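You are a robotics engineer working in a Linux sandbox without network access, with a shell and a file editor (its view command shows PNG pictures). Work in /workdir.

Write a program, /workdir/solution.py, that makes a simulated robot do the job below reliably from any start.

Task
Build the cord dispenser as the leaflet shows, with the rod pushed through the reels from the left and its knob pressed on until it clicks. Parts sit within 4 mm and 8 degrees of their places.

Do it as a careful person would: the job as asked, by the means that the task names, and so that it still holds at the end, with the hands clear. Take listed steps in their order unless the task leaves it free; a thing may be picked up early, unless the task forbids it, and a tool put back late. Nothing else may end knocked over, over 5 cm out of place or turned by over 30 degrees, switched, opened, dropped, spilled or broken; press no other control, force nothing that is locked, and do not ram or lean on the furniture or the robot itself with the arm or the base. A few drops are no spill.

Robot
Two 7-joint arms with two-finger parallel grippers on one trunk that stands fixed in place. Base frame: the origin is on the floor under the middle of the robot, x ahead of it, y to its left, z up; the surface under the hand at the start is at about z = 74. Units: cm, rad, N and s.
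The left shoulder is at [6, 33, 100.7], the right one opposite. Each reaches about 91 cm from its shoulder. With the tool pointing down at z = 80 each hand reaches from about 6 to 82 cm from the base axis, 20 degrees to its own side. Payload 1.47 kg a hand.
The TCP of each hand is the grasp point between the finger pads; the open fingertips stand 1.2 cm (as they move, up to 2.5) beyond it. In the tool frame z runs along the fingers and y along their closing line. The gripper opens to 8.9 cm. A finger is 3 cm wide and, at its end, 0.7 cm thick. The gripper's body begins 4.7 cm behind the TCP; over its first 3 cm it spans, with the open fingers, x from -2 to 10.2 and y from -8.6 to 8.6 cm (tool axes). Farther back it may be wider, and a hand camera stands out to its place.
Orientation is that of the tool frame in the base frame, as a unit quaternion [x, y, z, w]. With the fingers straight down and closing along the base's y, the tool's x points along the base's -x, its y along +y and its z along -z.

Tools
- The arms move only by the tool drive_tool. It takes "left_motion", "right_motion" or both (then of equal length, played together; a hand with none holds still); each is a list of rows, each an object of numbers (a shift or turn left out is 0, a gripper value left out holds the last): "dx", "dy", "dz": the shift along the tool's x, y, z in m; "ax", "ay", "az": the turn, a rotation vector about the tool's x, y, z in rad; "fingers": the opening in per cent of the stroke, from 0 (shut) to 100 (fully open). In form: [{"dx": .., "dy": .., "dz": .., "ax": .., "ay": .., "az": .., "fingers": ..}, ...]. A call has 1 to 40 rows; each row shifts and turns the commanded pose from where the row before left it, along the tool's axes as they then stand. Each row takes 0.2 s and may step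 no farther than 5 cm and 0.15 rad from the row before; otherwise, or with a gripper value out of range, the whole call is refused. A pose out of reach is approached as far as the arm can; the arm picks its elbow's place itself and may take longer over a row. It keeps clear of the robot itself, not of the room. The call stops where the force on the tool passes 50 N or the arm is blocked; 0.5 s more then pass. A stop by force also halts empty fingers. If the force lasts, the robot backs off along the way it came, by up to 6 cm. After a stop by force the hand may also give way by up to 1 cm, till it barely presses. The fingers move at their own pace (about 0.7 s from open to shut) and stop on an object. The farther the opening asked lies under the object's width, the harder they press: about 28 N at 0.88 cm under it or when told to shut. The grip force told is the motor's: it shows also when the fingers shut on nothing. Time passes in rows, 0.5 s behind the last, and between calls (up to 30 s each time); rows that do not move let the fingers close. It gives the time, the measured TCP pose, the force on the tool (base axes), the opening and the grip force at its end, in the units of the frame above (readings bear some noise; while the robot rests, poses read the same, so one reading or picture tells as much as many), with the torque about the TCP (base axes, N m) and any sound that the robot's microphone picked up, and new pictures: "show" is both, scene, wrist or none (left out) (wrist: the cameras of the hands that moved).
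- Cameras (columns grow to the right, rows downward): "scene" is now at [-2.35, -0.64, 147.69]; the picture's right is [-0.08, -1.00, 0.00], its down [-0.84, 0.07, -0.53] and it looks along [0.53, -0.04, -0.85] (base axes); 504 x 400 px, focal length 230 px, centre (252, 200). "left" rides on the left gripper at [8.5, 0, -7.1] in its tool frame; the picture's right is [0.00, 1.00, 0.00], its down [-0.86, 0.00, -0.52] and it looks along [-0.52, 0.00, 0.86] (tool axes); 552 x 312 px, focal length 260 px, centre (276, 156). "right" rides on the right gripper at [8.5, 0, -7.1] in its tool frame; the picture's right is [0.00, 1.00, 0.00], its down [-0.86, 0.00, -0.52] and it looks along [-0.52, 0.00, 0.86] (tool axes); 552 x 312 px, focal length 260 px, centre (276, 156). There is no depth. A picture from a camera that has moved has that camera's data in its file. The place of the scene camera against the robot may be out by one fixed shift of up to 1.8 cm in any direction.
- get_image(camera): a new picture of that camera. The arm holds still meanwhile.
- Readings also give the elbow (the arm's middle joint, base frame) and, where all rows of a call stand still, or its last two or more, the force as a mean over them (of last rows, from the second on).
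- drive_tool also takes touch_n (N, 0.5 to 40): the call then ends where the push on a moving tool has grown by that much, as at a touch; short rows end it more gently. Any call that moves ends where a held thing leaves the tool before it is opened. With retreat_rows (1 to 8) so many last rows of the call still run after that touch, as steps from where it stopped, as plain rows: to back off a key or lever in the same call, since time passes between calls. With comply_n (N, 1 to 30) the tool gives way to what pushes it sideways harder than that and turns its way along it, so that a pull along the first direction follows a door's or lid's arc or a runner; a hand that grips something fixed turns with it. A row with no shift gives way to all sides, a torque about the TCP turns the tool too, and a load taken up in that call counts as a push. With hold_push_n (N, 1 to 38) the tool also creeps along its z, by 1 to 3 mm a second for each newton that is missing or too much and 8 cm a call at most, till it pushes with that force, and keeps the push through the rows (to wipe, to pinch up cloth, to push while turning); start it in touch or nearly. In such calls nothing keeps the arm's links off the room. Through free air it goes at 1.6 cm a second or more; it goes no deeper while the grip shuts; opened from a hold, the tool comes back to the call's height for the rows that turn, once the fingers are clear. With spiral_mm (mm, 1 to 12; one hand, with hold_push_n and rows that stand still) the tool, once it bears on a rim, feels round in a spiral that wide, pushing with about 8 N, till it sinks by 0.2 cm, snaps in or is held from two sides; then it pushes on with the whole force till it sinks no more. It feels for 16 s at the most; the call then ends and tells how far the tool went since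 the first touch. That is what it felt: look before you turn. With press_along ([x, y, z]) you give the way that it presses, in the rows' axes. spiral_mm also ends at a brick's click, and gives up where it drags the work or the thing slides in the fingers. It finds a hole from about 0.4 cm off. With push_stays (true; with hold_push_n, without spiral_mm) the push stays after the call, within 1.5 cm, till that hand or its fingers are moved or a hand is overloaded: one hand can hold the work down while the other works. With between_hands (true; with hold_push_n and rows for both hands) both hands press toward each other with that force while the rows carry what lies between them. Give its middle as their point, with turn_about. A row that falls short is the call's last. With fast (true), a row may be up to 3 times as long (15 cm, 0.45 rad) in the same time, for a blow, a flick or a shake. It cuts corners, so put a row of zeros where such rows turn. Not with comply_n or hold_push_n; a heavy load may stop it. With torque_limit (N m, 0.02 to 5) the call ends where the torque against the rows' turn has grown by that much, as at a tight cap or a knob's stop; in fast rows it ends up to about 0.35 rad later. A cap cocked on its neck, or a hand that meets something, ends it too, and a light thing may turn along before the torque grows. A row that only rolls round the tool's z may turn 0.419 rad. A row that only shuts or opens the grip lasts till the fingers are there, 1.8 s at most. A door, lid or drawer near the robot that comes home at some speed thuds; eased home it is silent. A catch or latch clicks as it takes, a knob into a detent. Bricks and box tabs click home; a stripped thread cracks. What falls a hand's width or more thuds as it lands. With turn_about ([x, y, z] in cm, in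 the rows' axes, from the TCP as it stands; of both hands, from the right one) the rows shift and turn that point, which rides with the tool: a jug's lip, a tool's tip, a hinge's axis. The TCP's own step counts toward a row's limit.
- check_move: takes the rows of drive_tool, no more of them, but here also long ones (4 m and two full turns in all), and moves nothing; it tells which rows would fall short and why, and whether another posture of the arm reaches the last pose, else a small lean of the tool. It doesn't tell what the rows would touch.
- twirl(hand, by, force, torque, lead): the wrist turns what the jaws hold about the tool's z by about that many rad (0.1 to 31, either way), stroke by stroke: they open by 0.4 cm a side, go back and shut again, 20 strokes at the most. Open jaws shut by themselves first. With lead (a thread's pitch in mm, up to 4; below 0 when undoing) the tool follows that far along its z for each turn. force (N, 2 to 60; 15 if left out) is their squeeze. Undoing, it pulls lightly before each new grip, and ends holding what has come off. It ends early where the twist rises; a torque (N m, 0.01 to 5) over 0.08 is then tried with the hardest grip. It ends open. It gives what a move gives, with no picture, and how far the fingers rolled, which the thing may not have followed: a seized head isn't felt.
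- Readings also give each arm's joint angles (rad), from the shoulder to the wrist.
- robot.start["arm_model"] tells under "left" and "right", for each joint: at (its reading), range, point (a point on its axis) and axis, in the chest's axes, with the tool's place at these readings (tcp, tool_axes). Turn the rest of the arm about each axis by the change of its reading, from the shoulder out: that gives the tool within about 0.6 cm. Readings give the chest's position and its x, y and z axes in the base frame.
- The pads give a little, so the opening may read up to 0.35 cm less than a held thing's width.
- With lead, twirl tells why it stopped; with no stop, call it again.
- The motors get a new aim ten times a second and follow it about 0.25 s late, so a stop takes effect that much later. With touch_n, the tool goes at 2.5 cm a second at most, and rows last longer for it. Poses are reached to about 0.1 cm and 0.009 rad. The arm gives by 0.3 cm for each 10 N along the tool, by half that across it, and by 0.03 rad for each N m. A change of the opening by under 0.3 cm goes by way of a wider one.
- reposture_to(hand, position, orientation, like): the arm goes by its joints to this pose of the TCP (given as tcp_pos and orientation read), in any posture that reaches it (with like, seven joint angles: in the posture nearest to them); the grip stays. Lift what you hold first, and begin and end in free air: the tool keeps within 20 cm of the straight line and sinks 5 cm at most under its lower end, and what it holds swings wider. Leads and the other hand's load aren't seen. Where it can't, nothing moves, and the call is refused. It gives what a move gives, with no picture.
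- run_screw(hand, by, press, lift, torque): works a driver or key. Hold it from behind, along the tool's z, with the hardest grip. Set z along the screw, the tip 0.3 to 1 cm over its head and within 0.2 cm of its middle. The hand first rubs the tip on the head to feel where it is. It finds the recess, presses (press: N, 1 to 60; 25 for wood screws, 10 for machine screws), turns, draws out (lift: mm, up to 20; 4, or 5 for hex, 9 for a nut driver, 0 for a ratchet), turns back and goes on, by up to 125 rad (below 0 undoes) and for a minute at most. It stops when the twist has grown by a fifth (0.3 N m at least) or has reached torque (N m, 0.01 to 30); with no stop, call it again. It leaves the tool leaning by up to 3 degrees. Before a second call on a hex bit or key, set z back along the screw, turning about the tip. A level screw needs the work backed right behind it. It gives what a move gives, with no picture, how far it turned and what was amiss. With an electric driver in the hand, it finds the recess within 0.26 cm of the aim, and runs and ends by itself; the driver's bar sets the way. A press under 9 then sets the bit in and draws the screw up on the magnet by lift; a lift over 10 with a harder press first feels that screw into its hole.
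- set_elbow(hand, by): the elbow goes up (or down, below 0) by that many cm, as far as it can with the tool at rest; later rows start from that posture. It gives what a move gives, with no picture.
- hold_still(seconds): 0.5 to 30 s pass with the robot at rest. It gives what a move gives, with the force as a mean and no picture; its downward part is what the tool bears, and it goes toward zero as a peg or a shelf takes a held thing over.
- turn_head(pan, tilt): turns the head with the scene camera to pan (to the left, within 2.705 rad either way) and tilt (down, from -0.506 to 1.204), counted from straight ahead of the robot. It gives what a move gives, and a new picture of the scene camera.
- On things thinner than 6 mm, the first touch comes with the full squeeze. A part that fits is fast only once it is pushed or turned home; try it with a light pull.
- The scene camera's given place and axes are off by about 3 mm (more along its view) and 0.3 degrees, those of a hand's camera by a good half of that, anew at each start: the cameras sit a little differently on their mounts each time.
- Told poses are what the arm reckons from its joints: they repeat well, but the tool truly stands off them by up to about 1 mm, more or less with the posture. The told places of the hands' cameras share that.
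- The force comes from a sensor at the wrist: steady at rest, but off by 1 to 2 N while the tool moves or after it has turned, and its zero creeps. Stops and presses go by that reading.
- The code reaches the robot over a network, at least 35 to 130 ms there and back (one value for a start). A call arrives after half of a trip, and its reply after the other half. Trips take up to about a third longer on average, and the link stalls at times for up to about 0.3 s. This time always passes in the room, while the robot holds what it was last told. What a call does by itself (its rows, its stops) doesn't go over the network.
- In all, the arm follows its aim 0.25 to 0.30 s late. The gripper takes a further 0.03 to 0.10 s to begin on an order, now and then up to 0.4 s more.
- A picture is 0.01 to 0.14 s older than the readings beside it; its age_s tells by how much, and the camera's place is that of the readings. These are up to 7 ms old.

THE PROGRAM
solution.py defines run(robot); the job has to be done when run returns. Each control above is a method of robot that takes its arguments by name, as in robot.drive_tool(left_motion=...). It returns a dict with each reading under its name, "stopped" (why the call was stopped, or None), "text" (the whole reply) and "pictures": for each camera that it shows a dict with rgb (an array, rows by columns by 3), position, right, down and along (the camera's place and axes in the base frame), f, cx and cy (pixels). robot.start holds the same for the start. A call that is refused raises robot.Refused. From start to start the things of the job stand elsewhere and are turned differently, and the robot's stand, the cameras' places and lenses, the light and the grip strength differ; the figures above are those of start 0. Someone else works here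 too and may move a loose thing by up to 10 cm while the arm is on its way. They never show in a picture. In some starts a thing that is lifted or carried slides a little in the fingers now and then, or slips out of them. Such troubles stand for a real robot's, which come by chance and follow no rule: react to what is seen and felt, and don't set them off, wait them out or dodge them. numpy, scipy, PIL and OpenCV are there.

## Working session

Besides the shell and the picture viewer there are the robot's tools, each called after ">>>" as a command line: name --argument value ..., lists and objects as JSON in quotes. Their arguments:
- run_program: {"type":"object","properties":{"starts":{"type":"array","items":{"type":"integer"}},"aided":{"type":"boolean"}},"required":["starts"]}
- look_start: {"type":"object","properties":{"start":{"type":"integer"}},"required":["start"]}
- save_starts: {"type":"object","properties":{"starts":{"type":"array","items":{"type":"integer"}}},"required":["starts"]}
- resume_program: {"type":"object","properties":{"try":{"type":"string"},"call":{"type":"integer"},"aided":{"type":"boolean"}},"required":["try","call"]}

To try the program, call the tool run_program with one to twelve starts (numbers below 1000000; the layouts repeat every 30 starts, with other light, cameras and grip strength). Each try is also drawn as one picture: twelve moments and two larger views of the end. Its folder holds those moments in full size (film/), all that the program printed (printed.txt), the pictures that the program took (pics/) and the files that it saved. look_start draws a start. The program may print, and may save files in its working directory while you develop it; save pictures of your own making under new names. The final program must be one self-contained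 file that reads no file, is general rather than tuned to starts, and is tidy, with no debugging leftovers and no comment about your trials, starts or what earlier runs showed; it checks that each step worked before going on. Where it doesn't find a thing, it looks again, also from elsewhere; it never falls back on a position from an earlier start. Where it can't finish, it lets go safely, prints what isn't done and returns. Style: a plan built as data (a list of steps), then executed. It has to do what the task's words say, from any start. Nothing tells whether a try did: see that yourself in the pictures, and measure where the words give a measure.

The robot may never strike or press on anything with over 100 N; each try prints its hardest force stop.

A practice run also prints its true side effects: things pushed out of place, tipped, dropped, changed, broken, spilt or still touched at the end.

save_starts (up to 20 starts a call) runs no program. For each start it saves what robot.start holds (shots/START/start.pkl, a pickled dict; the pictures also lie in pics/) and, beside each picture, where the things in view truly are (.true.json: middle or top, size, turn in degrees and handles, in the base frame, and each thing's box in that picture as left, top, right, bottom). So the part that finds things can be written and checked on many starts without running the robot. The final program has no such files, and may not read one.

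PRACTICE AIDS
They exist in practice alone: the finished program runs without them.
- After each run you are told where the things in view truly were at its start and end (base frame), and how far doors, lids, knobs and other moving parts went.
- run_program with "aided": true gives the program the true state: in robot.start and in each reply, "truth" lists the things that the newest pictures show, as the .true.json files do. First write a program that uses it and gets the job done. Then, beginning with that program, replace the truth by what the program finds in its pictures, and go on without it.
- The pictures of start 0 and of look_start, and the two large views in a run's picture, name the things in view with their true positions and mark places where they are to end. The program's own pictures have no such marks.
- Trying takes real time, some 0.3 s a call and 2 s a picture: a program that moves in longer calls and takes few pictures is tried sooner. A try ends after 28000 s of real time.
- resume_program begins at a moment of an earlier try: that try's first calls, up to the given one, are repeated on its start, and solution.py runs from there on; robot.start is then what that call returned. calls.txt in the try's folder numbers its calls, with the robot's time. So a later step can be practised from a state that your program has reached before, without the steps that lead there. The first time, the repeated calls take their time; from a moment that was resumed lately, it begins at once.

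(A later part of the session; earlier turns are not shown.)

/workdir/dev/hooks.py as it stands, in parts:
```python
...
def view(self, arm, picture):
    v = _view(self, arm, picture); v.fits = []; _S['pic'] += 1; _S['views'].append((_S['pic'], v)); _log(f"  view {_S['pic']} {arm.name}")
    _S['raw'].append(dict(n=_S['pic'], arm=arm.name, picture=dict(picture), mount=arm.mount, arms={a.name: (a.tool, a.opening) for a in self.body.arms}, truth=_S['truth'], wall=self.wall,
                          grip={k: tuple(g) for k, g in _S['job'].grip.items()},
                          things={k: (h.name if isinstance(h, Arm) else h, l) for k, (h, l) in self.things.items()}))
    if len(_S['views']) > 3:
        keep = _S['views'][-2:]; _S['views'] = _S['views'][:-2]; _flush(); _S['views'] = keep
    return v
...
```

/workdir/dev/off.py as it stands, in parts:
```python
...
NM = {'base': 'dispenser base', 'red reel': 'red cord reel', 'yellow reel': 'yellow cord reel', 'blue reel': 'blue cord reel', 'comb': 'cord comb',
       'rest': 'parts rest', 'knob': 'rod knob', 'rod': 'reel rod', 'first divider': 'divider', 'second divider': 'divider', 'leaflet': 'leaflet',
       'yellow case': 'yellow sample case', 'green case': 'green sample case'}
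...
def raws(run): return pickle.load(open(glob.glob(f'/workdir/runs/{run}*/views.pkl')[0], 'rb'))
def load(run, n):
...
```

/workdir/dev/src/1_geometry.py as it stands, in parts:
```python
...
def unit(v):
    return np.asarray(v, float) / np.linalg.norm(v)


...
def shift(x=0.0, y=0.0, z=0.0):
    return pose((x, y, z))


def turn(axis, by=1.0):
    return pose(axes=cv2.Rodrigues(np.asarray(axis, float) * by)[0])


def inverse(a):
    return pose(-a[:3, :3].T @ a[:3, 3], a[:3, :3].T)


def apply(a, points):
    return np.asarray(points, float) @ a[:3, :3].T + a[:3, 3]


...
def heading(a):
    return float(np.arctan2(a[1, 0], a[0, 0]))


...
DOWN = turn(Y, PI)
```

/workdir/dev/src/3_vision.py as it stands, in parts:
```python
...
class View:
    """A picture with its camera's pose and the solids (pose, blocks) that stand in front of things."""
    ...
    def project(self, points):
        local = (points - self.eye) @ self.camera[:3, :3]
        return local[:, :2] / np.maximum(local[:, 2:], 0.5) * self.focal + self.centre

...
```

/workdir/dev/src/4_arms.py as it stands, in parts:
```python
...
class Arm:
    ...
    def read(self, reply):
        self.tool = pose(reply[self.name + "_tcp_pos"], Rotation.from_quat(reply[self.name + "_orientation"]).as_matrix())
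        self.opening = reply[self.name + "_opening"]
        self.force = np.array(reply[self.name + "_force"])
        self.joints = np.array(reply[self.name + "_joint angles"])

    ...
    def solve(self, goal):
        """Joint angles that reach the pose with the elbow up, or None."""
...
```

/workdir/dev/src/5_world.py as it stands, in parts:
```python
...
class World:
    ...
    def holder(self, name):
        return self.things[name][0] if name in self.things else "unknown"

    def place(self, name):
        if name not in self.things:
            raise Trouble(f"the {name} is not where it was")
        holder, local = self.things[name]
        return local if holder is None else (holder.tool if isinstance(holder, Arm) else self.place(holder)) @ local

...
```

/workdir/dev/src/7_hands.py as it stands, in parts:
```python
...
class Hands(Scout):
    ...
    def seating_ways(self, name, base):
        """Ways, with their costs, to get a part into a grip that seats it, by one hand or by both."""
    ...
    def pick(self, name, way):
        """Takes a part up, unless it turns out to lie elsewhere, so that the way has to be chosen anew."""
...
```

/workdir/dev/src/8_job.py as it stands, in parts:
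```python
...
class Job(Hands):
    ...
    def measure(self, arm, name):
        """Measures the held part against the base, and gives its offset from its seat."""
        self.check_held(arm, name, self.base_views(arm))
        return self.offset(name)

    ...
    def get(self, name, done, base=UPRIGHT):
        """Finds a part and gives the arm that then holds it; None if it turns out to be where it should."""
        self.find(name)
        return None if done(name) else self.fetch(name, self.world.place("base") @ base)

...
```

```bash
cd /workdir; sed -n 398,443p runs/023_start12/dev.log | cut -c1-170; echo; sed -n 395,540p runs/023_start13/dev.log | grep -v "^  view\|case\|fit rest" | cut -c1-165
```

```text
=== step 8 rod pushed through the reels (after call 213)
> recover
#214 t369.6 drive l n5 {} p[48.69 17.41 85.84] F[ 0.2 -0.1  0.4] o4.44 g0.1 q3=0.01 q7=1.92   
#215 t370.7 drive l n2 {} p[48.76 17.34 85.48] F[ 0.3 -0.3  0.5] o4.44 g0.1 q3=0.01 q7=1.93   
> review rod
  view 68 left
  view 69 right
    fit base 0.6 moved [ 0.1  -0.4  -0.05] err[ 0.04 -0.22  0.04]
    fit base 0.53 moved [-0.06  0.38  0.02] rot [ 0.07 -0.03 -0.14] err[-0.02  0.16  0.06]
    offset rod [-8.25 -0.04  0.01] rot [-0.05 -0.01  0.11]
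    reviewed rod [0.81, 0.81, 0.49] off [-8.52  0.02 -0.05] err[ 0.04 -0.1  -0.1 ]
#218 t373.4 drive r n2 {} p[48.89 -9.97 86.02] F[-0.7  0.  -0.3] o3.04 g0.0 q3=-0.26 q7=2.01   
#219 t374.5 drive r n2 {} p[48.91 -9.94 84.73] F[ 0.   0.  -0.1] o3.04 g0.1 q3=-0.26 q7=2.00   
#220 t377.4 drive r n11 {'touch_n': 5} p[ 48.93 -10.    79.74] F[-0.4  0.3 -0.5] o3.04 g0.0 q3=-0.24 q7=1.97   
#221 t378.7 drive r n3 {'touch_n': 5} p[48.9  -8.97 79.75] F[0.5 0.  0.6] o3.04 g0.0 q3=-0.23 q7=1.99   
#222 t381.8 drive l n12 {'touch_n': 5} p[48.99 17.18 80.31] F[-0.1  0.2  0.2] o4.44 g0.0 q3=0.01 q7=1.91   
#223 t383.3 drive l n2 {} p[49.01 17.19 80.33] F[0.2 0.1 0. ] o2.16 g27.7 q3=0.01 q7=1.91   
    offset rod [-8.5   0.04 -0.08] rot [ 0.17 -0.08 -0.13]
#224 t389.1 drive l n25 {'touch_n': 10} p[49.08  8.16 80.31] F[ 0.   1.3 -0.1] o2.12 g27.8 q3=0.05 q7=2.11 STOP row 25 (left hand): touch asked; the  {} 
    offset rod [ 0.51  0.14 -0.13] rot [0.01 0.4  0.04]
> let_go rod base
#225 t390.4 drive l n2 {} p[49.08  8.16 80.31] F[ 0.4 -0.3 -0.4] o3.68 g0.1 q3=0.05 q7=2.11   
#226 t392.1 drive l n5 {} p[49.05  8.14 88.3 ] F[ 0.2 -0.3 -0.5] o3.68 g0.1 q3=0.05 q7=2.10   
#227 t393.4 drive r n3 {} p[ 48.87 -10.5   87.66] F[0.2 0.  0.4] o3.04 g0.1 q3=-0.26 q7=2.02   
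#228 t394.5 drive l n2 {} p[48.9   8.21 85.41] F[ 0.  -0.3  0. ] o4.39 g0.0 q3=0.05 q7=2.10   
> review rod
  view 70 left
  view 71 right
    fit base 0.59 moved [ 0.17 -0.51 -0.  ] err[ 0.11 -0.12  0.04]
    fit base 0.61 moved [-0.07  0.28  0.01] rot [ 0.09 -0.04  0.16] err[0.04 0.15 0.05]
    offset rod [ 0.51 -0.    0.  ] rot [0. 0. 0.]
    reviewed rod [0.37, 0.37, 0.19] gone
!!! the rod is not seen in the base
> recover
=== step 7 rod started from the left (after call 230)
#231 t406.3 drive r n40 {} p[ 51.99 -20.25  98.54] F[ 0.2 -0.3  1.2] o8.88 g0.0 q3=-0.08 q7=-2.03   
#232 t408.8 drive r n9 {} p[ 52.67  -6.61 101.02] F[-0.1 -0.7  1.5] o8.88 g0.1 q3=0.17 q7=-2.63   
#233 t409.9 drive r n2 {} p[ 52.67  -6.61 100.98] F[ 0.4 -0.4  1.4] o8.88 g0.1 q3=0.17 q7=-2.63   
  view 72 right
    fit base 0.54 moved [-0.13  0.14  0.04] err[-0.02  0.01  0.08]
    search base 0.53 at [47.77 -0.78 74.01] err[-0.03  0.02  0.08]
#235 t416.0 drive l n11 {} p[35.99 21.07 97.98] F[ 0.4 -0.3  0. ] o8.83 g0.1 q3=-0.01 q7=1.96   
#236 t417.1 drive l n2 {} p[36.02 21.06 97.97] F[ 0.2 -0.2  0. ] o8.83 g0.1 q3=-0.01 q7=1.96   
#237 t424.3 drive r n32 {} p[ 45.5    5.46 100.99] F[-0.3  0.2  0.5] o8.88 g0.0 q3=0.10 q7=1.25   
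#238 t425.4 drive r n2 {} p[ 45.5    5.46 100.99] F[-0.3  0.1  0.1] o8.88 g0.1 q3=0.10 q7=1.25   
  view 73 right

#207 t350.1 drive r n40 {} p[ 57.44 -10.16  86.46] F[-0.5  0.  -0.2] o3.04 g0.0 q3=-0.17 q7=1.20   
#208 t352.6 drive r n9 {} p[ 59.3  -12.47  85.99] F[-0.2  0.1 -0.9] o3.04 g0.1 q3=-0.32 q7=2.03   
#209 t353.7 drive r n2 {} p[ 59.3  -12.51  84.8 ] F[-0.4  0.1 -0.8] o3.04 g0.0 q3=-0.31 q7=2.02   
#210 t356.6 drive r n11 {'touch_n': 5} p[ 59.33 -12.46  79.75] F[0. 0. 0.] o3.04 g0.1 q3=-0.29 q7=2.00   
#211 t357.9 drive r n3 {'touch_n': 5} p[ 59.51 -11.57  79.8 ] F[-0.5 -1.2  0.3] o3.04 g0.0 q3=-0.29 q7=2.02   
    offset rod [-16.07  -0.02   0.03] rot [-0.11 -0.24 -0.08]
#212 t359.8 drive l n8 {'touch_n': 10} p[64.52 12.65 81.16] F[ 0.   0.2 -0.2] o0.94 g28.0 q3=-0.16 q7=1.64 STOP row 6 (left hand): touch asked; the c {} 
    offset rod [-15.24  -0.05   0.09] rot [-0.25  0.32  0.4 ]
#213 t361.1 drive l n3 {} p[64.64 13.56 81.4 ] F[ 0.2  0.  -0.2] o0.94 g28.3 q3=-0.16 q7=1.60   
#214 t363.3 drive l n8 {'touch_n': 10} p[64.43 12.25 81.41] F[ 0.  -0.1 -0.4] o0.94 g27.8 q3=-0.16 q7=1.63 STOP row 8 (left hand): touch asked; the c {} 
    offset rod [-14.82   0.02   0.31] rot [ 0.52 -0.01 -0.08]
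#215 t364.8 drive l n4 {} p[64.66 13.2  80.71] F[-0.1  0.  -0.3] o0.94 g28.4 q3=-0.16 q7=1.61   
#216 t367.0 drive l n7 {'touch_n': 10} p[64.39 11.96 80.68] F[ 0.   0.2 -0.5] o0.94 g28.4 q3=-0.16 q7=1.65 STOP row 7 (left hand): touch asked; the c {} 
    offset rod [-14.54  -0.05  -0.39] rot [0.   0.26 0.56]
#217 t368.5 drive l n4 {} p[64.9  12.85 81.12] F[ 0.   0.1 -0.4] o0.94 g28.2 q3=-0.16 q7=1.62   
#218 t370.5 drive l n6 {'touch_n': 10} p[64.71 11.69 81.12] F[-0.2 -0.1 -0.4] o0.94 g28.3 q3=-0.17 q7=1.66 STOP row 6 (left hand): touch asked; the c {} 
    offset rod [-14.35   0.34   0.08] rot [-0.03  0.59  0.4 ]
#219 t372.0 drive l n4 {} p[64.22 12.83 81.12] F[-0.1  0.  -0.3] o0.94 g27.2 q3=-0.16 q7=1.62   
#220 t373.9 drive l n6 {'touch_n': 10} p[64.06 11.75 81.11] F[0.6 7.3 0.4] o0.94 g28.1 q3=-0.17 q7=1.65  {} 
    offset rod [-14.27  -0.29   0.07] rot [0.06 0.51 0.24]
#221 t375.4 drive l n4 {} p[64.69 11.95 81.45] F[ 0.   0.  -0.5] o0.94 g28.4 q3=-0.16 q7=1.64   
#222 t376.9 drive l n4 {'touch_n': 10} p[64.65 11.06 81.73] F[0.7 3.8 2.9] o0.94 g27.6 q3=-0.16 q7=1.65  {} 
    offset rod [-13.7    0.46   0.62] rot [ 0.28 -0.11  0.08]
    fit base 0.78 moved [-0.03 -1.12  0.  ] err[0.16 0.02 0.1 ]
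    offset rod [-14.8   -0.49   0.03] rot [0.06 0.08 0.73]
#225 t379.4 drive l n3 {} p[64.54 13.38 80.85] F[ 0.1  0.1 -0.1] o0.94 g28.0 q3=-0.16 q7=1.61   
#226 t380.7 drive r n3 {} p[ 59.27 -13.83  87.64] F[ 0.2  0.1 -0.5] o3.04 g0.0 q3=-0.33 q7=2.03   
!!! the right hand did not get through (out of reach)
> recover
#227 t382.2 drive l n4 {} p[64.55 13.36 87.44] F[ 0.2  0.1 -0.6] o0.94 g27.9 q3=-0.17 q7=1.62   
=== step 7 rod started from the left (after call 227)
> fetch rod
> line_up rod
#228 t383.3 drive l n2 {} p[65.52 13.12 86.67] F[ 0.2  0.2 -0.3] o0.94 g28.2 q3=-0.17 q7=1.61   
> watch rod
#229 t392.4 drive r n40 {} p[53.11 -2.93 90.92] F[ 0.7  0.2 -0.4] o8.89 g0.1 q3=0.25 q7=-1.52   
#230 t394.9 drive r n9 {} p[51.67 -0.38 91.62] F[ 0.8 -0.3 -1. ] o8.89 g0.0 q3=0.36 q7=-2.39   
#231 t396.0 drive r n2 {} p[51.57 -0.38 91.61] F[ 0.9  0.  -1.5] o8.89 g0.1 q3=0.36 q7=-2.40   
    fit base 0.81 moved [ 0.01 -0.05 -0.01] err[ 0.17 -0.04  0.1 ]
    held2 rod [0.79] first 0.79 n31 moved [ 0.07  0.47 -0.25] nominal+ [ 0.1  -0.    0.68] rot [-0.    0.08 -0.  ] err[-0.01 -0.06 -0.76]
    offset rod [-17.13   0.53   5.18] rot [ 0.27 -0.12 -0.08]
#234 t400.1 drive l n12 {'touch_n': 5} p[64.92 13.13 81.45] F[ 0.2  0.  -0.5] o0.94 g28.1 q3=-0.16 q7=1.60   
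#235 t401.4 drive l n3 {'touch_n': 5} p[64.86 12.25 81.44] F[-0.1  0.1 -0.4] o0.94 g27.6 q3=-0.16 q7=1.62   
    fit base 0.81 moved [ 0.02 -0.01 -0.  ] err[ 0.18 -0.06  0.09]
    held2 rod [0.65] first 0.65 n1 moved [ 0.    0.01 -0.04] nominal+ [0.1  0.   0.64] rot [-0.    0.07 -0.  ] err[ 0.05 -0.04 -0.65]
    offset rod [-16.15   0.04  -0.05] rot [ 0.26 -0.23 -0.01]
#238 t402.7 drive l n1 {} p[64.86 12.12 81.46] F[-0.3 -0.1 -0.4] o0.94 g27.5 q3=-0.16 q7=1.62   
#239 t411.8 drive r n40 {} p[ 57.7  -11.24  86.12] F[0.1 0.  0.4] o2.97 g0.0 q3=-0.21 q7=1.20   
#240 t414.3 drive r n9 {} p[ 59.09 -13.67  85.98] F[ 0.1 -0.3  0. ] o2.97 g0.1 q3=-0.35 q7=2.01   
#241 t415.4 drive r n2 {} p[ 59.1  -13.7   84.68] F[ 0.4 -0.5  0.1] o2.97 g0.0 q3=-0.35 q7=2.00   
#242 t418.3 drive r n11 {'touch_n': 5} p[ 59.12 -13.68  79.68] F[-0.1  0.2  0. ] o2.97 g0.1 q3=-0.32 q7=1.98   
#243 t419.6 drive r n3 {'touch_n': 5} p[ 59.33 -12.78  79.67] F[-0.1  0.   0.2] o2.97 g0.0 q3=-0.32 q7=2.00   
    offset rod [-16.03   0.06  -0.03] rot [ 0.26 -0.23 -0.01]
#244 t421.9 drive l n8 {'touch_n': 10} p[64.37  9.94 81.68] F[0.4 3.6 2.8] o0.94 g27.9 q3=-0.15 q7=1.66  {} 
    offset rod [-13.77   0.05   0.15] rot [ 0.23 -0.64 -0.01]
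    fit base 0.72 moved [-0.06  0.08  0.01] err[0.12 0.03 0.11]
    offset rod [-13.69   0.09   0.02] rot [-0.04  0.09 -0.04]
    offset rod [-13.69   0.09   0.02] rot [-0.04  0.09 -0.04]
#247 t424.0 drive l n15 {'touch_n': 10} p[64.14  9.13 81.37] F[ 0.8  1.2 -0.4] o0.94 g28.4 q3=-0.15 q7=1.68 STOP row 6 (left hand): touch asked; the c {} 
    offset rod [-12.87   0.01  -0.26] rot [-0.07  0.41  0.22]
#248 t425.3 drive l n3 {} p[64.36  9.97 81.34] F[ 0.  -0.1 -0.4] o0.94 g28.1 q3=-0.13 q7=1.61   
#249 t429.0 drive l n15 {'touch_n': 10} p[63.34  4.95 81.67] F[0.9 3.1 3.5] o0.94 g27.7 q3=-0.12 q7=1.70  {} 
    offset rod [-8.47  0.17 -0.25] rot [-0.33 -2.47 -0.45]
    fit base 0.81 moved [-0.28 -0.9  -0.06] err[-0.05 -0.26  0.04]
    fit base 0.71 moved [0.18 0.22 0.02] rot [-0.02  0.01  0.3 ] err[ 0.13 -0.03  0.07]
    offset rod [-9.41 -0.08  0.12] rot [0.04 0.21 0.55]
#252 t432.8 drive l n8 {} p[64.7  11.99 81.37] F[-0.1 -0.2 -0.2] o0.94 g27.6 q3=-0.16 q7=1.62   
#253 t434.1 drive r n3 {} p[ 59.07 -14.39  87.67] F[0.  0.  0.6] o2.97 g0.1 q3=-0.36 q7=2.02   
!!! the base has moved
> recover
#254 t435.4 drive l n3 {} p[64.71 11.99 87.2 ] F[-0.2 -0.1 -0.6] o0.94 g27.9 q3=-0.17 q7=1.63   
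=== step 7 rod started from the left (after call 254)
> fetch rod
> line_up rod
#255 t436.5 drive l n2 {} p[65.03 12.43 86.47] F[ 0.   0.  -0.3] o0.94 g27.7 q3=-0.15 q7=1.57   
> watch rod
#256 t445.8 drive r n40 {} p[52.32 -2.95 91.  ] F[ 0.5  0.  -0.6] o8.86 g0.2 q3=0.24 q7=-1.80   
#257 t447.7 drive r n6 {} p[51.29 -1.21 91.58] F[ 1.1  0.4 -0.9] o8.86 g0.0 q3=0.32 q7=-2.41   
#258 t448.8 drive r n2 {} p[51.26 -1.21 91.53] F[ 1.   0.2 -1. ] o8.86 g0.1 q3=0.32 q7=-2.41   
    fit base 0.77 moved [0.25 0.15 0.07] err[ 0.19 -0.11  0.11]
    held2 rod [0.62] first 0.47 n31 moved [-0.14  0.16  1.23] nominal+ [-0.04 -0.01  2.13] rot [0.   3.18 0.  ] err[-0.1  -0.39 -2.55]
    offset rod [-16.68  -0.01   3.64] rot [-0.4   0.23 -0.42]
#261 t452.3 drive l n9 {'touch_n': 5} p[65.08 12.81 82.89] F[ 0.1 -0.2 -0.3] o0.94 g28.1 q3=-0.14 q7=1.55   
#262 t453.6 drive l n3 {'touch_n': 5} p[64.93 11.93 82.91] F[ 0.2  0.1 -0.3] o0.94 g27.7 q3=-0.15 q7=1.58   
    fit base 0.78 moved [ 0.01  0.   -0.  ] err[ 0.2  -0.11  0.11]
    held2 rod [0.53] first 0.53 n31 moved [-0.03  0.    0.16] nominal+ [-0.07 -0.    2.29] rot [-0.    3.19 -0.  ] err[-0.07 -0.42 -2.7 ]
    offset rod [-16.15   0.    -0.12] rot [ 0.12  0.29 -0.05]
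#265 t455.8 drive l n2 {'touch_n': 5} p[64.93 11.93 83.09] F[ 0.2  0.1 -0.4] o0.94 g28.1 q3=-0.15 q7=1.58   
    fit base 0.77 moved [ 0.  0. -0.] err[ 0.2  -0.11  0.11]
    held2 rod [0.54] first 0.52 n31 moved [-0.    0.   -0.08] nominal+ [-0.07 -0.    2.21] rot [0.   3.19 0.  ] err[-0.07 -0.42 -2.64]
    offset rod [-16.15   0.02   0.11] rot [ 0.1   0.23 -0.1 ]
#268 t457.8 drive l n1 {} p[64.92 11.83 82.96] F[-0.2  0.  -0.5] o0.94 g27.9 q3=-0.15 q7=1.58   
#269 t467.3 drive r n40 {} p[ 57.51 -11.91  86.08] F[0.  0.2 0.8] o3.04 g0.1 q3=-0.23 q7=1.19   
#270 t469.8 drive r n9 {} p[ 58.98 -14.36  85.93] F[-0.1 -0.1  0.3] o3.04 g0.0 q3=-0.37 q7=2.00   
#271 t470.9 drive r n2 {} p[ 58.99 -14.34  84.7 ] F[ 0.  -0.1  0.5] o3.04 g0.0 q3=-0.36 q7=1.99   
#272 t473.8 drive r n11 {'touch_n': 5} p[ 58.96 -14.35  79.76] F[-0.2 -0.1  0.2] o3.04 g0.0 q3=-0.34 q7=1.97   
#273 t475.1 drive r n3 {'touch_n': 5} p[ 59.17 -13.44  79.78] F[-0.1 -0.3 -0.3] o3.04 g0.0 q3=-0.33 q7=1.98   
    offset rod [-16.06   0.04  -0.01] rot [ 0.1   0.23 -0.1 ]
#274 t477.3 drive l n8 {'touch_n': 10} p[64.28  9.34 82.99] F[-0.1  0.  -0.3] o0.94 g28.3 q3=-0.14 q7=1.62  {} 
    offset rod [-13.48  -0.04   0.02] rot [ 0.1   0.23 -0.1 ]
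    fit base 0.75 moved [-0.06  0.09  0.  ] err[ 0.13 -0.02  0.11]
    offset rod [-13.4   -0.01   0.02] rot [0.01 0.06 0.24]
    offset rod [-13.4   -0.01   0.02] rot [0.01 0.06 0.24]
#277 t481.4 drive l n15 {'touch_n': 10} p[63.17  4.16 82.97] F[ 0.1  0.2 -0.4] o0.94 g28.6 q3=-0.13 q7=1.71  {} 
    offset rod [-8.1   0.07  0.  ] rot [0.01 0.06 0.24]
    fit base 0.83 moved [-0.14 -0.24 -0.06] err[-0.   -0.24  0.05]
    fit base 0.72 moved [0.14 0.24 0.04] rot [ 0.01  0.06 -0.18] err[ 0.13 -0.    0.09]
    offset rod [-8.35  0.13  0.09] rot [-0.06  0.11 -0.16]
#280 t483.1 drive r n3 {} p[ 58.93 -14.54  87.77] F[ 0.1 -0.2 -0.4] o3.04 g0.1 q3=-0.38 q7=2.00   
> let_go rod base
#281 t484.4 drive l n2 {} p[63.18  4.17 82.97] F[ 0.  -0.2  0. ] o2.52 g0.1 q3=-0.13 q7=1.71   
#282 t486.1 drive l n5 {} p[63.16  4.19 91.01] F[-0.1  0.2 -0.1] o2.52 g0.0 q3=-0.14 q7=1.73   
=== step 8 rod pushed through the reels (after call 282)
> recover
#283 t488.2 drive l n5 {} p[64.89 11.84 85.87] F[ 0.2 -0.2  0.2] o4.44 g0.0 q3=-0.17 q7=1.62   
#284 t489.3 drive l n2 {} p[64.88 11.8  85.56] F[0.1 0.  0. ] o4.44 g0.1 q3=-0.17 q7=1.62   
> review rod
    fit base 0.66 moved [-0.06 -0.08  0.01] err[-0.06 -0.32  0.06]
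    fit base 0.62 moved [ 0.18  0.31 -0.  ] rot [0.09 0.01 0.26] err[ 0.12 -0.01  0.06]
    offset rod [-8.36  0.14  0.09] rot [-0.06  0.11 -0.16]
    reviewed rod [0.33, 0.31, 0.3] gone
!!! the rod is not seen in the base
> recover
=== step 7 rod started from the left (after call 286)
```

```bash
cd /workdir; cat dev/mont.py | head -20; sed -n 372,395p runs/023_start13/dev.log | grep "held\|view\|offset" | cut -c1-170; python dev/mont.py /tmp/m.png 2 0.6 0 runs/023_start12/ov_070.jpg runs/023_start12/ov_071.jpg
```

```text
import sys
from PIL import Image
# mont.py out cols scale rot files...
out,cols,sc,rot=sys.argv[1],int(sys.argv[2]),float(sys.argv[3]),int(sys.argv[4])
ims=[Image.open(f).convert('RGB').rotate(rot,expand=True) for f in sys.argv[5:]]
ims=[i.resize((int(i.width*sc),int(i.height*sc)),Image.LANCZOS) for i in ims]
w=max(i.width for i in ims);h=max(i.height for i in ims)
W=Image.new('RGB',(w*cols,h*((len(ims)+cols-1)//cols)))
for j,im in enumerate(ims): W.paste(im,((j%cols)*w,(j//cols)*h))
W.save(out)
  view 66 left
  view 67 right
    held2 rod [0.85] first 0.85 n31 moved [ 0.03 -0.01  0.32] nominal+ [ 0.03 -0.01  0.32] rot [ 0.   -0.01 -0.01] err[ 0.02 -0.06 -0.27]
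    offset rod [-16.96  -0.2    4.55] rot [-0.09 -0.46 -0.06]
  view 68 left
  view 69 right
    held2 rod [0.75] first 0.75 n1 moved [ 0.    0.01 -0.02] nominal+ [ 0.03 -0.    0.3 ] rot [ 0.   -0.02 -0.01] err[ 0.03 -0.05 -0.28]
    offset rod [-16.19  -0.     0.05] rot [-0.11 -0.24 -0.49]
```

View /tmp/m.png

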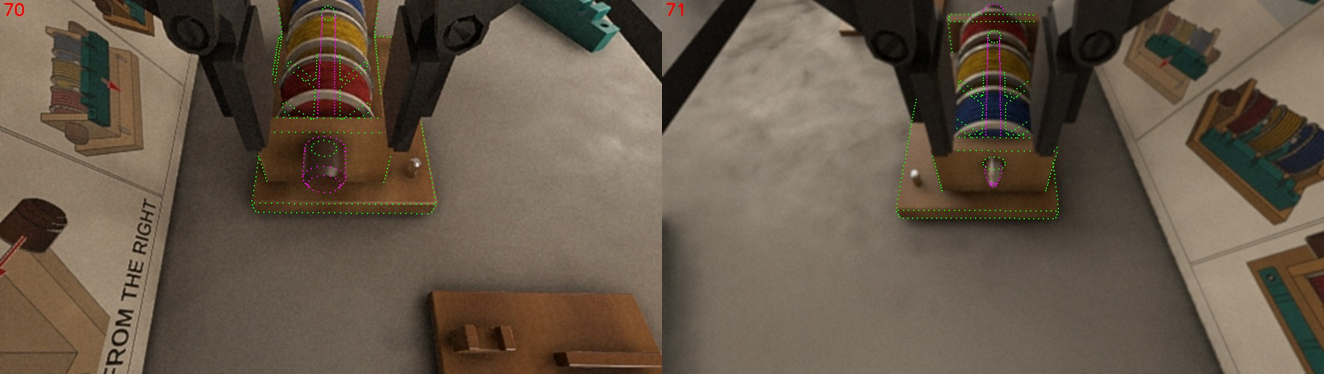

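```bash
cd /workdir; export OMP_NUM_THREADS=1 OPENBLAS_NUM_THREADS=1; cat > /tmp/cases.py <<'E'
exec(open('/workdir/dev/off.py').read())
import re
cases=[]
for run in ['020_start0','020_start1','020_start3']+[f'022_start{i}' for i in range(4,12)]+[f'023_start{i}' for i in (6,9,12,13,15,16,17)]:
    vs=[]; k=0
    for l in open(f'/workdir/runs/{run}/dev.log'):
        if m:=re.match(r'  view (\d+)',l): vs.append(int(m[1]))
        if 'held2 rod' in l and (k<2 or run=='023_start13'):
            k+=1; cases.append((run,*vs[-2:],k))
E
cat > /tmp/t6.py <<'E'
exec(open('/tmp/cases.py').read())
ims=[]
for run,a,b,k in cases:
    if (k==2 and run in ('020_start0','022_start6','022_start9','023_start12','023_start16')) or (run=='023_start13' and k in(2,4,6)):
        job,v2,_=load(run,b); w=job.world; arm=w.holder('rod')
        p=arm.tool@inverse(job.grip['rod'].tool)
        k_=2.4; im=cv2.resize(v2.rgb,None,fx=k_,fy=k_,interpolation=cv2.INTER_CUBIC)
        for x,y in (v2.project(apply(p,[(0,0,z) for z in (0,8,10,12,14,15.6)]))+.5)*k_: cv2.circle(im,(int(x),int(y)),1,(0,255,0),-1)
        c=((v2.project(apply(p,[(0,0,8.5)]))[0])*k_).astype(int); im=np.pad(im,((300,300),(300,300),(0,0)))[c[1]+300-95:c[1]+300+95,c[0]+300-290:c[0]+300+290]
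        im=np.ascontiguousarray(im[::-1,::-1,::-1]); cv2.putText(im,f'{run} {k}',(5,15),0,.5,(0,0,255)); ims.append(im)
cv2.imwrite('/tmp/m.png',np.vstack([np.hstack(ims[i:i+2]) for i in range(0,8,2)]))
print(json.dumps([t for t in job.truth if t['name']=='reel rod']))
E
python /tmp/t6.py
```

```text
[{"name": "reel rod", "centre": [46.2, 13.3, 79.1], "size": [2.2, 2.2, 17.8], "yaw": -4.0, "tilt": 90, "foot_top_z": [77.8, 80.5]}]
```

View /tmp/m.png

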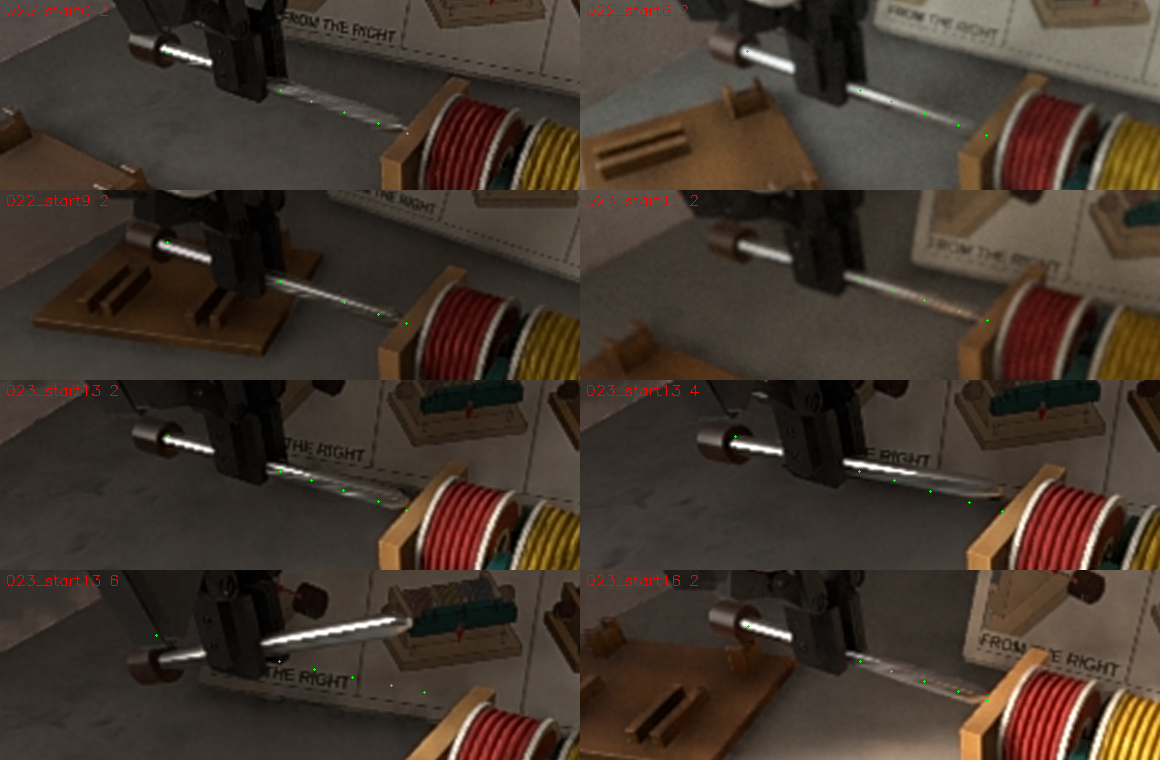

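```bash
cd /workdir; export OMP_NUM_THREADS=1 OPENBLAS_NUM_THREADS=1; cat > /tmp/t7.py <<'E'
exec(open('/tmp/cases.py').read())
data=[]
for run,a,b,k in cases:
    _,v2,_=load(run,b); job,v1,arm=load(run,a); w=job.world; job.truth=raws(run)[b-1]['truth']
    if not (run=='023_start13' and k>2): w.things['rod']=(arm,inverse(job.grip['rod'].tool))
    job.look=lambda ar: v1 if ar.name==arm.name else v2
    try: job.measure(arm,'rod')
    except Trouble as e: print(run,k,e); continue
    t=[t for t in job.truth if t['name']=='reel rod']
    if t: data.append((run,k,w.place('rod'),arm.tool,v1,v2,t[0]))
pickle.dump([(r,k,p,tool,v1.__dict__,v2.__dict__,t) for r,k,p,tool,v1,v2,t in [(r,k,p,tool,v1,v2,t) for r,k,p,tool,v1,v2,t in data if not v1.__dict__.pop('screens') is None and not v2.__dict__.pop('screens') is None]],open('/tmp/rod.pkl','wb'))
E
python /tmp/t7.py; cat > /tmp/t8.py <<'E'
exec(open('/workdir/dev/off.py').read())
def mk(d): v=View.__new__(View); v.__dict__=d; return v
data=[(r,k,p,tool,mk(a),mk(b),t) for r,k,p,tool,a,b,t in pickle.load(open('/tmp/rod.pkl','rb'))]
def swing(view, place, axis, K=6, s0=0.5, s1=14.5, half=0.65):
    s,t=np.arange(s0,s1,0.2),np.arange(-half,half+.01,0.1); out=[]
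    sw=np.arange(-0.6,0.6,0.005)
    for a in sw:
        d=apply(turn(axis,a),place[:3,2]); across=unit(np.cross(d,view.eye-place[:3,3]))
        px=view.project((place[:3,3]+s[:,None,None]*d+t[None,:,None]*across).reshape(-1,3)).reshape(len(s),len(t),2).astype(np.float32)
        g=cv2.remap(view.smooth,px,None,cv2.INTER_LINEAR).mean(2); o=cv2.remap(view.open.astype(np.float32),px,None,cv2.INTER_NEAREST).min(1)
        sl=np.tanh(np.diff(g,axis=1)*110/view.level/K)*o[:,None]
        out.append((sl.mean(0)**2).sum())
    out=np.array(out); i=out.argmax(); return sw[i],out[i],out[np.abs(sw-sw[i])>0.08].max()
for par in eval(sys.argv[1]):
    es=[]
    for r,k,p,tool,v1,v2,t in data:
        a,sc,sc2=swing(v2,p,tool[:3,1],*par); d=apply(turn(tool[:3,1],a),p[:3,2])
        true=unit(np.array(t['centre'])-p[:3,3]); e=(d[2]-true[2])*15.6; es.append(e)
        if len(sys.argv)>2: print(r,k,'true tip dz %.2f est %.2f'%(15.6*(true[2]-p[2,2]),15.6*(d[2]-p[2,2])),'tilt',t['tilt'],'est tilt %.1f'%np.degrees(np.arccos(abs(d[2]))),'sc %.2f %.2f'%(sc,sc2))
    es=np.array(es); print(par,'mean %.2f sd %.2f max %.2f'%(es.mean(),es.std(),np.abs(es).max()))
E
python /tmp/t8.py "[(6,)]" v;  python /tmp/t8.py "[(2,),(3,),(12,),(30,)]"
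```

```text
020_start0 1 true tip dz 0.10 est 0.31 tilt 90 est tilt 89.2 sc 0.51 0.27
020_start0 2 true tip dz 0.12 est 0.16 tilt 91 est tilt 88.7 sc 1.38 0.32
020_start1 1 true tip dz -0.01 est -0.00 tilt 90 est tilt 89.7 sc 0.95 0.37
020_start1 2 true tip dz 0.03 est 0.16 tilt 91 est tilt 89.8 sc 1.07 0.39
020_start3 1 true tip dz -0.11 est -0.00 tilt 90 est tilt 89.9 sc 1.56 0.43
020_start3 2 true tip dz -0.15 est 0.08 tilt 91 est tilt 89.2 sc 1.62 0.32
022_start4 1 true tip dz 0.01 est -0.08 tilt 90 est tilt 89.8 sc 1.38 0.56
022_start4 2 true tip dz -0.03 est -0.00 tilt 91 est tilt 89.2 sc 2.18 0.44
022_start5 1 true tip dz -0.06 est -0.00 tilt 90 est tilt 89.8 sc 1.42 0.56
022_start5 2 true tip dz -0.33 est -0.16 tilt 91 est tilt 88.6 sc 2.76 0.41
022_start6 1 true tip dz 0.19 est -0.23 tilt 90 est tilt 89.5 sc 1.23 0.23
022_start6 2 true tip dz 0.14 est 0.23 tilt 92 est tilt 88.5 sc 2.19 0.32
022_start7 1 true tip dz 0.07 est -0.00 tilt 90 est tilt 90.0 sc 0.78 0.34
022_start7 2 true tip dz 0.26 est 0.08 tilt 88 est tilt 88.3 sc 1.64 0.36
022_start8 1 true tip dz -0.23 est -0.08 tilt 90 est tilt 89.6 sc 0.85 0.40
022_start8 2 true tip dz 0.06 est -0.16 tilt 91 est tilt 88.9 sc 0.82 0.49
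022_start9 1 true tip dz 0.04 est -0.08 tilt 90 est tilt 89.3 sc 1.20 0.32
022_start9 2 true tip dz 0.22 est 0.55 tilt 91 est tilt 89.9 sc 2.60 0.32
022_start10 1 true tip dz 0.11 est 0.16 tilt 89 est tilt 89.2 sc 1.17 0.39
022_start10 2 true tip dz -0.04 est 0.23 tilt 90 est tilt 89.5 sc 2.23 0.37
022_start11 1 true tip dz 0.16 est 0.16 tilt 90 est tilt 89.5 sc 0.94 0.26
022_start11 2 true tip dz -0.13 est 0.39 tilt 91 est tilt 89.8 sc 1.12 0.26
023_start6 1 true tip dz 0.12 est 0.08 tilt 90 est tilt 89.5 sc 1.42 0.34
023_start6 2 true tip dz 0.04 est 0.23 tilt 90 est tilt 89.0 sc 2.27 0.21
023_start9 1 true tip dz 0.09 est 0.23 tilt 90 est tilt 89.5 sc 1.66 0.68
023_start9 2 true tip dz 0.40 est 0.39 tilt 89 est tilt 88.5 sc 3.14 0.59
023_start12 1 true tip dz -0.10 est -0.00 tilt 90 est tilt 89.8 sc 1.33 0.40
023_start12 2 true tip dz 0.02 est 0.16 tilt 90 est tilt 89.6 sc 2.56 0.60
023_start13 1 true tip dz 0.64 est 0.94 tilt 87 est tilt 86.1 sc 0.68 0.28
023_start13 2 true tip dz 0.66 est 0.86 tilt 87 est tilt 86.7 sc 1.63 0.60
023_start13 3 true tip dz 1.78 est 1.71 tilt 84 est tilt 83.7 sc 1.00 0.16
023_start13 4 true tip dz 1.52 est 1.63 tilt 84 est tilt 83.9 sc 1.78 0.46
023_start13 5 true tip dz 5.86 est 5.43 tilt 70 est tilt 69.9 sc 0.98 0.21
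023_start13 6 true tip dz 6.18 est 5.57 tilt 70 est tilt 69.4 sc 1.05 0.87
023_start13 7 true tip dz 6.06 est 5.50 tilt 70 est tilt 69.7 sc 0.96 0.88
023_start13 8 true tip dz 4.56 est 4.46 tilt 74 est tilt 73.1 sc 1.02 0.16
023_start13 9 true tip dz 4.60 est 4.24 tilt 75 est tilt 74.5 sc 2.03 0.69
023_start13 10 true tip dz -0.23 est 0.16 tilt 90 est tilt 89.1 sc 0.58 0.17
023_start13 11 true tip dz -0.18 est -0.00 tilt 90 est tilt 89.7 sc 1.82 0.82
023_start15 1 true tip dz 0.08 est -0.31 tilt 89 est tilt 88.7 sc 1.16 0.38
023_start15 2 true tip dz 0.65 est 0.08 tilt 89 est tilt 89.9 sc 1.25 0.37
023_start16 1 true tip dz 0.25 est 0.23 tilt 90 est tilt 89.2 sc 0.91 0.38
023_start16 2 true tip dz -0.04 est -0.00 tilt 90 est tilt 89.9 sc 1.56 0.43
023_start17 1 true tip dz 0.06 est 0.39 tilt 90 est tilt 88.9 sc 1.39 0.40
023_start17 2 true tip dz 0.13 est -0.08 tilt 90 est tilt 89.4 sc 2.27 0.38
(6,) mean 0.00 sd 0.26 max 0.60
(2,) mean -0.56 sd 2.67 max 13.05
(3,) mean -0.21 sd 1.02 max 5.32
(12,) mean 0.00 sd 0.27 max 0.60
(30,) mean 0.02 sd 0.28 max 0.68
```

```bash
cd /workdir; for r in runs/022_start{4,5,7,8,10,11} runs/023_start{6,9,12,13,16,17}; do echo -n "$(basename $r): "; grep "touch_n': 20" $r/dev.log | sed -E 's/.*F\[ *([-0-9.]+) +([-0-9.]+).*/\2/' | tr '\n' ' '; grep -c "snap" $r/dev.log; done; sed -n '/=== step 9/,/=== step 11/p' runs/023_start17/dev.log | grep -v "^  view\|case\|fit rest" | tail -28 | cut -c1-170
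```

```text
022_start4: -0.3 0.1 -4.2 -7.7 1
022_start5: 0. -1.9 -6. 1
022_start7: 0. -1.2 -5.1 -9.1 1
022_start8: -0.2 -2.5 -5.2 1
022_start10: 0. -1.4 -5.1 1
022_start11: -0.3 -0.8 -4.6 -8.7 1
023_start6: 0.2 -2.3 -5.5 1
023_start9: 0.2 -0.9 -4.9 -8.1 1
023_start12: 0.3 -1.1 -3.9 1
023_start13: 0. -2.2 -5. 1
023_start16: -0.2 -1.8 -5.2 1
023_start17: 0.4 -2.7 1
    fit base 0.72 moved [-0.02  0.1   0.1 ] rot [ 0.05 -0.01  0.41] err[0.21 0.06 0.17]
    held2 knob [0.77] first 0.77 n1 moved [-0.02 -0.    0.04] nominal+ [ 0.04 -0.02 -0.15] rot [ 0.44  1.   -0.21] err[ 0.08 -0.16 -0.06]
    offset knob [ 2.31  0.07 -0.03] rot [0.21 0.68 0.46]
#259 t430.2 drive r n2 {'touch_n': 5} p[49.25 -3.46 79.  ] F[-0.1  0.5  0.4] o2.19 g28.0 q3=0.45 q7=-2.64   
    fit base 0.61 moved [-0.04  0.01 -0.  ] err[ 0.19 -0.03  0.07]
    fit base 0.71 moved [0.01 0.08 0.1 ] rot [ 0.03 -0.02  0.32] err[0.2  0.05 0.17]
    held2 knob [0.77] first 0.77 n1 moved [-0.    0.01 -0.01] nominal+ [ 0.04 -0.01 -0.16] rot [ 0.5   0.71 -0.24] err[ 0.07 -0.19 -0.08]
    offset knob [ 2.45 -0.01 -0.07] rot [-0.18 -0.22 -0.01]
#262 t440.6 drive l n40 {} p[48.28 19.15 85.68] F[ 0.  -0.3  0.2] o0.0 g22.7 q3=-0.15 q7=1.26   
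#263 t442.4 drive l n6 {} p[49.44 21.19 85.05] F[ 0.1 -0.3  0. ] o0.0 g22.6 q3=-0.20 q7=1.80   
#264 t443.4 drive l n2 {} p[49.48 21.02 85.08] F[ 0.  -0.2  0. ] o0.0 g22.7 q3=-0.20 q7=1.80   
#265 t446.2 drive l n11 {'touch_n': 5} p[49.42 21.07 80.08] F[0.1 0.  0.2] o0.0 g22.6 q3=-0.28 q7=1.75   
#266 t447.9 drive l n5 {'touch_n': 10} p[49.44 19.92 80.14] F[0.3 1.  0.1] o0.0 g22.1 q3=-0.27 q7=1.78  {} 
#267 t448.6 drive r n1 {} p[49.27 -2.99 78.98] F[-0.6  0.5  0.4] o2.19 g28.3 q3=0.45 q7=-2.64   
#268 t450.9 drive r n8 {'touch_n': 6} p[49.25 -1.7  79.03] F[-0.3 -0.1 -0.2] o2.19 g27.9 q3=0.47 q7=-2.63   
    offset knob [ 0.69 -0.02 -0.04] rot [-0.18 -0.22 -0.01]
#269 t451.9 drive r n2 {'touch_n': 20} p[49.28 -1.48 78.98] F[0.4 0.4 0.2] o2.19 g27.8 q3=0.47 q7=-2.63  {} 
#270 t453.3 drive r n4 {'touch_n': 20} p[49.28 -1.16 79.02] F[-0.4 -2.7  0.8] o2.16 g27.4 q3=0.47 q7=-2.63  {} ['heard: snap']
> let_go knob base
#271 t454.5 drive r n2 {} p[49.25 -1.06 79.02] F[-0.4 -0.6 -0.4] o3.67 g0.0 q3=0.47 q7=-2.63   
#272 t456.1 drive r n5 {} p[49.28 -1.12 86.96] F[-0.3 -0.2 -0.2] o3.67 g0.0 q3=0.50 q7=-2.44   
#273 t457.3 drive l n3 {} p[49.34 21.14 88.07] F[-0.1  0.2 -0.7] o0.0 g22.7 q3=-0.29 q7=1.81   
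> review knob
    fit base 0.59 moved [-0.   -0.03  0.01] err[ 0.19 -0.06  0.08]
    fit base 0.84 moved [-0.1   0.07 -0.07] rot [-0.11 -0.05  0.91] err[0.09 0.02 0.01]
    offset knob [ 0.15 -0.01 -0.04] rot [-0.12 -0.1   0.24]
    reviewed knob [0.7, 0.7, 0.46] off [ 0.16  0.04 -0.03] err[ 0.09 -0.13 -0.03]
=== step 11 comb on its pins (after call 275)
```

```bash
cd /workdir; export OMP_NUM_THREADS=1 OPENBLAS_NUM_THREADS=1; cat > /tmp/t9.py <<'E'
exec(open('/workdir/dev/off.py').read())
job,v,arm=load('023_start14',22); w=job.world; w.front=25
n='red reel'; print(w.place(n)[:3,3], w.place('base')[:3,3])
for c,way in sorted(job.seating_ways(n,w.place('base')),key=first)[:400:25]: print(round(c,1),way.picker.name,way.fitter.name,np.degrees(heading(w.place(n)@way.likeness@way.pick.tool@DOWN)).round())
r=job.body.right; print(r.limits.T)
for yaw in range(0,360,30):
    t=shift(26.5,-27.7,77)@turn(Z,np.radians(yaw))@DOWN; print(yaw,r.solve(t),r.solve(shift(z=8)@t))
E
python /tmp/t9.py
```

```text
[ 26.44 -27.82  75.51] [40.64  3.62 74.01]
6.7 left right 105.0
7.0 left right 15.0
[[-3.05 -2.02 -3.05 -0.05 -3.05 -1.66 -3.05]
 [ 3.05  2.06  3.05  3.16  3.05  3.11  3.05]]
0 None [ 0.25 -0.85 -0.    3.06 -0.    0.93 -2.89]
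30 None [ 0.25 -0.85 -0.    3.06  0.    0.93  2.87]
60 None [ 0.25 -0.85 -0.    3.06  0.    0.93  2.35]
90 None [ 0.25 -0.85 -0.    3.06  0.    0.93  1.82]
120 None [ 0.25 -0.85  0.    3.06  0.    0.93  1.3 ]
150 None [ 0.25 -0.85  0.    3.06  0.    0.93  0.78]
180 None [ 0.25 -0.85  0.    3.06  0.    0.93  0.25]
210 None [ 0.25 -0.85 -0.    3.06 -0.    0.93 -0.27]
240 None [ 0.25 -0.85 -0.    3.06 -0.    0.93 -0.79]
270 None [ 0.25 -0.85 -0.    3.06 -0.    0.93 -1.32]
300 None [ 0.25 -0.85 -0.    3.06 -0.    0.93 -1.84]
330 None [ 0.25 -0.85 -0.    3.06 -0.    0.93 -2.36]
```

```bash
cd /workdir; python dev/mont.py /tmp/m.png 3 0.8 0 shots/14/pics/000_scene.png shots/6/pics/000_scene.png shots/21/pics/000_scene.png
```

```text
(no output)
```

View /tmp/m.png

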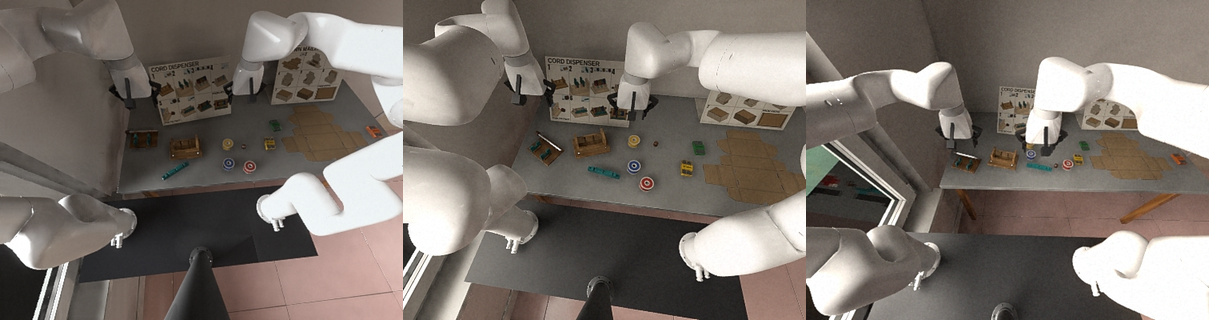

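```bash
cd /workdir; python - <<'E'
import json,glob
for s in range(0,30,1):
    T={}
    for f in glob.glob(f'shots/{s}/pics/*.true.json'):
        for t in json.load(open(f))['things']: T[t['name']]=t
    o=[(n,t['centre'][:2],t.get('yaw')) for n,t in T.items() if 'leaflet' in n or n=='yellow sample case']
    if s==0: print(list(T), [t for n,t in T.items() if 'leaflet' in n])
    P=[t['centre'][:2] for n,t in T.items() if 'reel' in n and 'rod' not in n or 'knob' in n or 'comb' in n]
    if s<10: print(s,[(n[:14],c,y) for n,c,y in o],'maxx',max(P))
E
```

```text
['dispenser base', 'divider', 'red cord reel', 'yellow cord reel', 'blue cord reel', 'reel rod', 'cord comb', 'rod knob', 'parts rest', 'yellow sample case', 'green sample case', 'leaflet'] [{'name': 'leaflet', 'centre': [78.2, 2.7, 87.3], 'size': [42.0, 19.3, 26.5], 'yaw': -84.0, 'tilt': 0, 'foot_top_z': [74.0, 100.5], 'box': [51, 199, 293, 312]}]
0 [('yellow sample ', [45.0, -42.5], -6.0), ('leaflet', [78.2, 2.7], -84.0)] maxx [55.9, -22.0]
1 [('yellow sample ', [50.0, -42.5], -6.0)] maxx [63.6, -24.4]
2 [('yellow sample ', [55.0, -37.5], -6.0)] maxx [68.6, -18.3]
3 [('yellow sample ', [45.0, -37.5], -6.0), ('leaflet', [75.9, 6.9], -87.0)] maxx [57.9, -18.4]
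4 [('leaflet', [69.1, -1.6], -99.0), ('yellow sample ', [40.0, -42.5], -6.0)] maxx [53.9, -30.5]
5 [('yellow sample ', [45.0, -42.5], -6.0), ('leaflet', [76.8, -3.6], -89.0)] maxx [58.7, 3.1]
6 [('leaflet', [70.6, 16.3], -90.0), ('yellow sample ', [40.0, -32.5], -6.0)] maxx [51.7, -18.8]
7 [('leaflet', [79.5, -9.4], -76.0), ('yellow sample ', [50.0, -42.5], -6.0)] maxx [59.8, -16.7]
8 [('yellow sample ', [60.0, -42.5], -6.0)] maxx [75.6, -15.2]
9 [('yellow sample ', [50.0, -42.5], -6.0), ('leaflet', [81.1, 2.9], -98.0)] maxx [62.9, -18.7]
```

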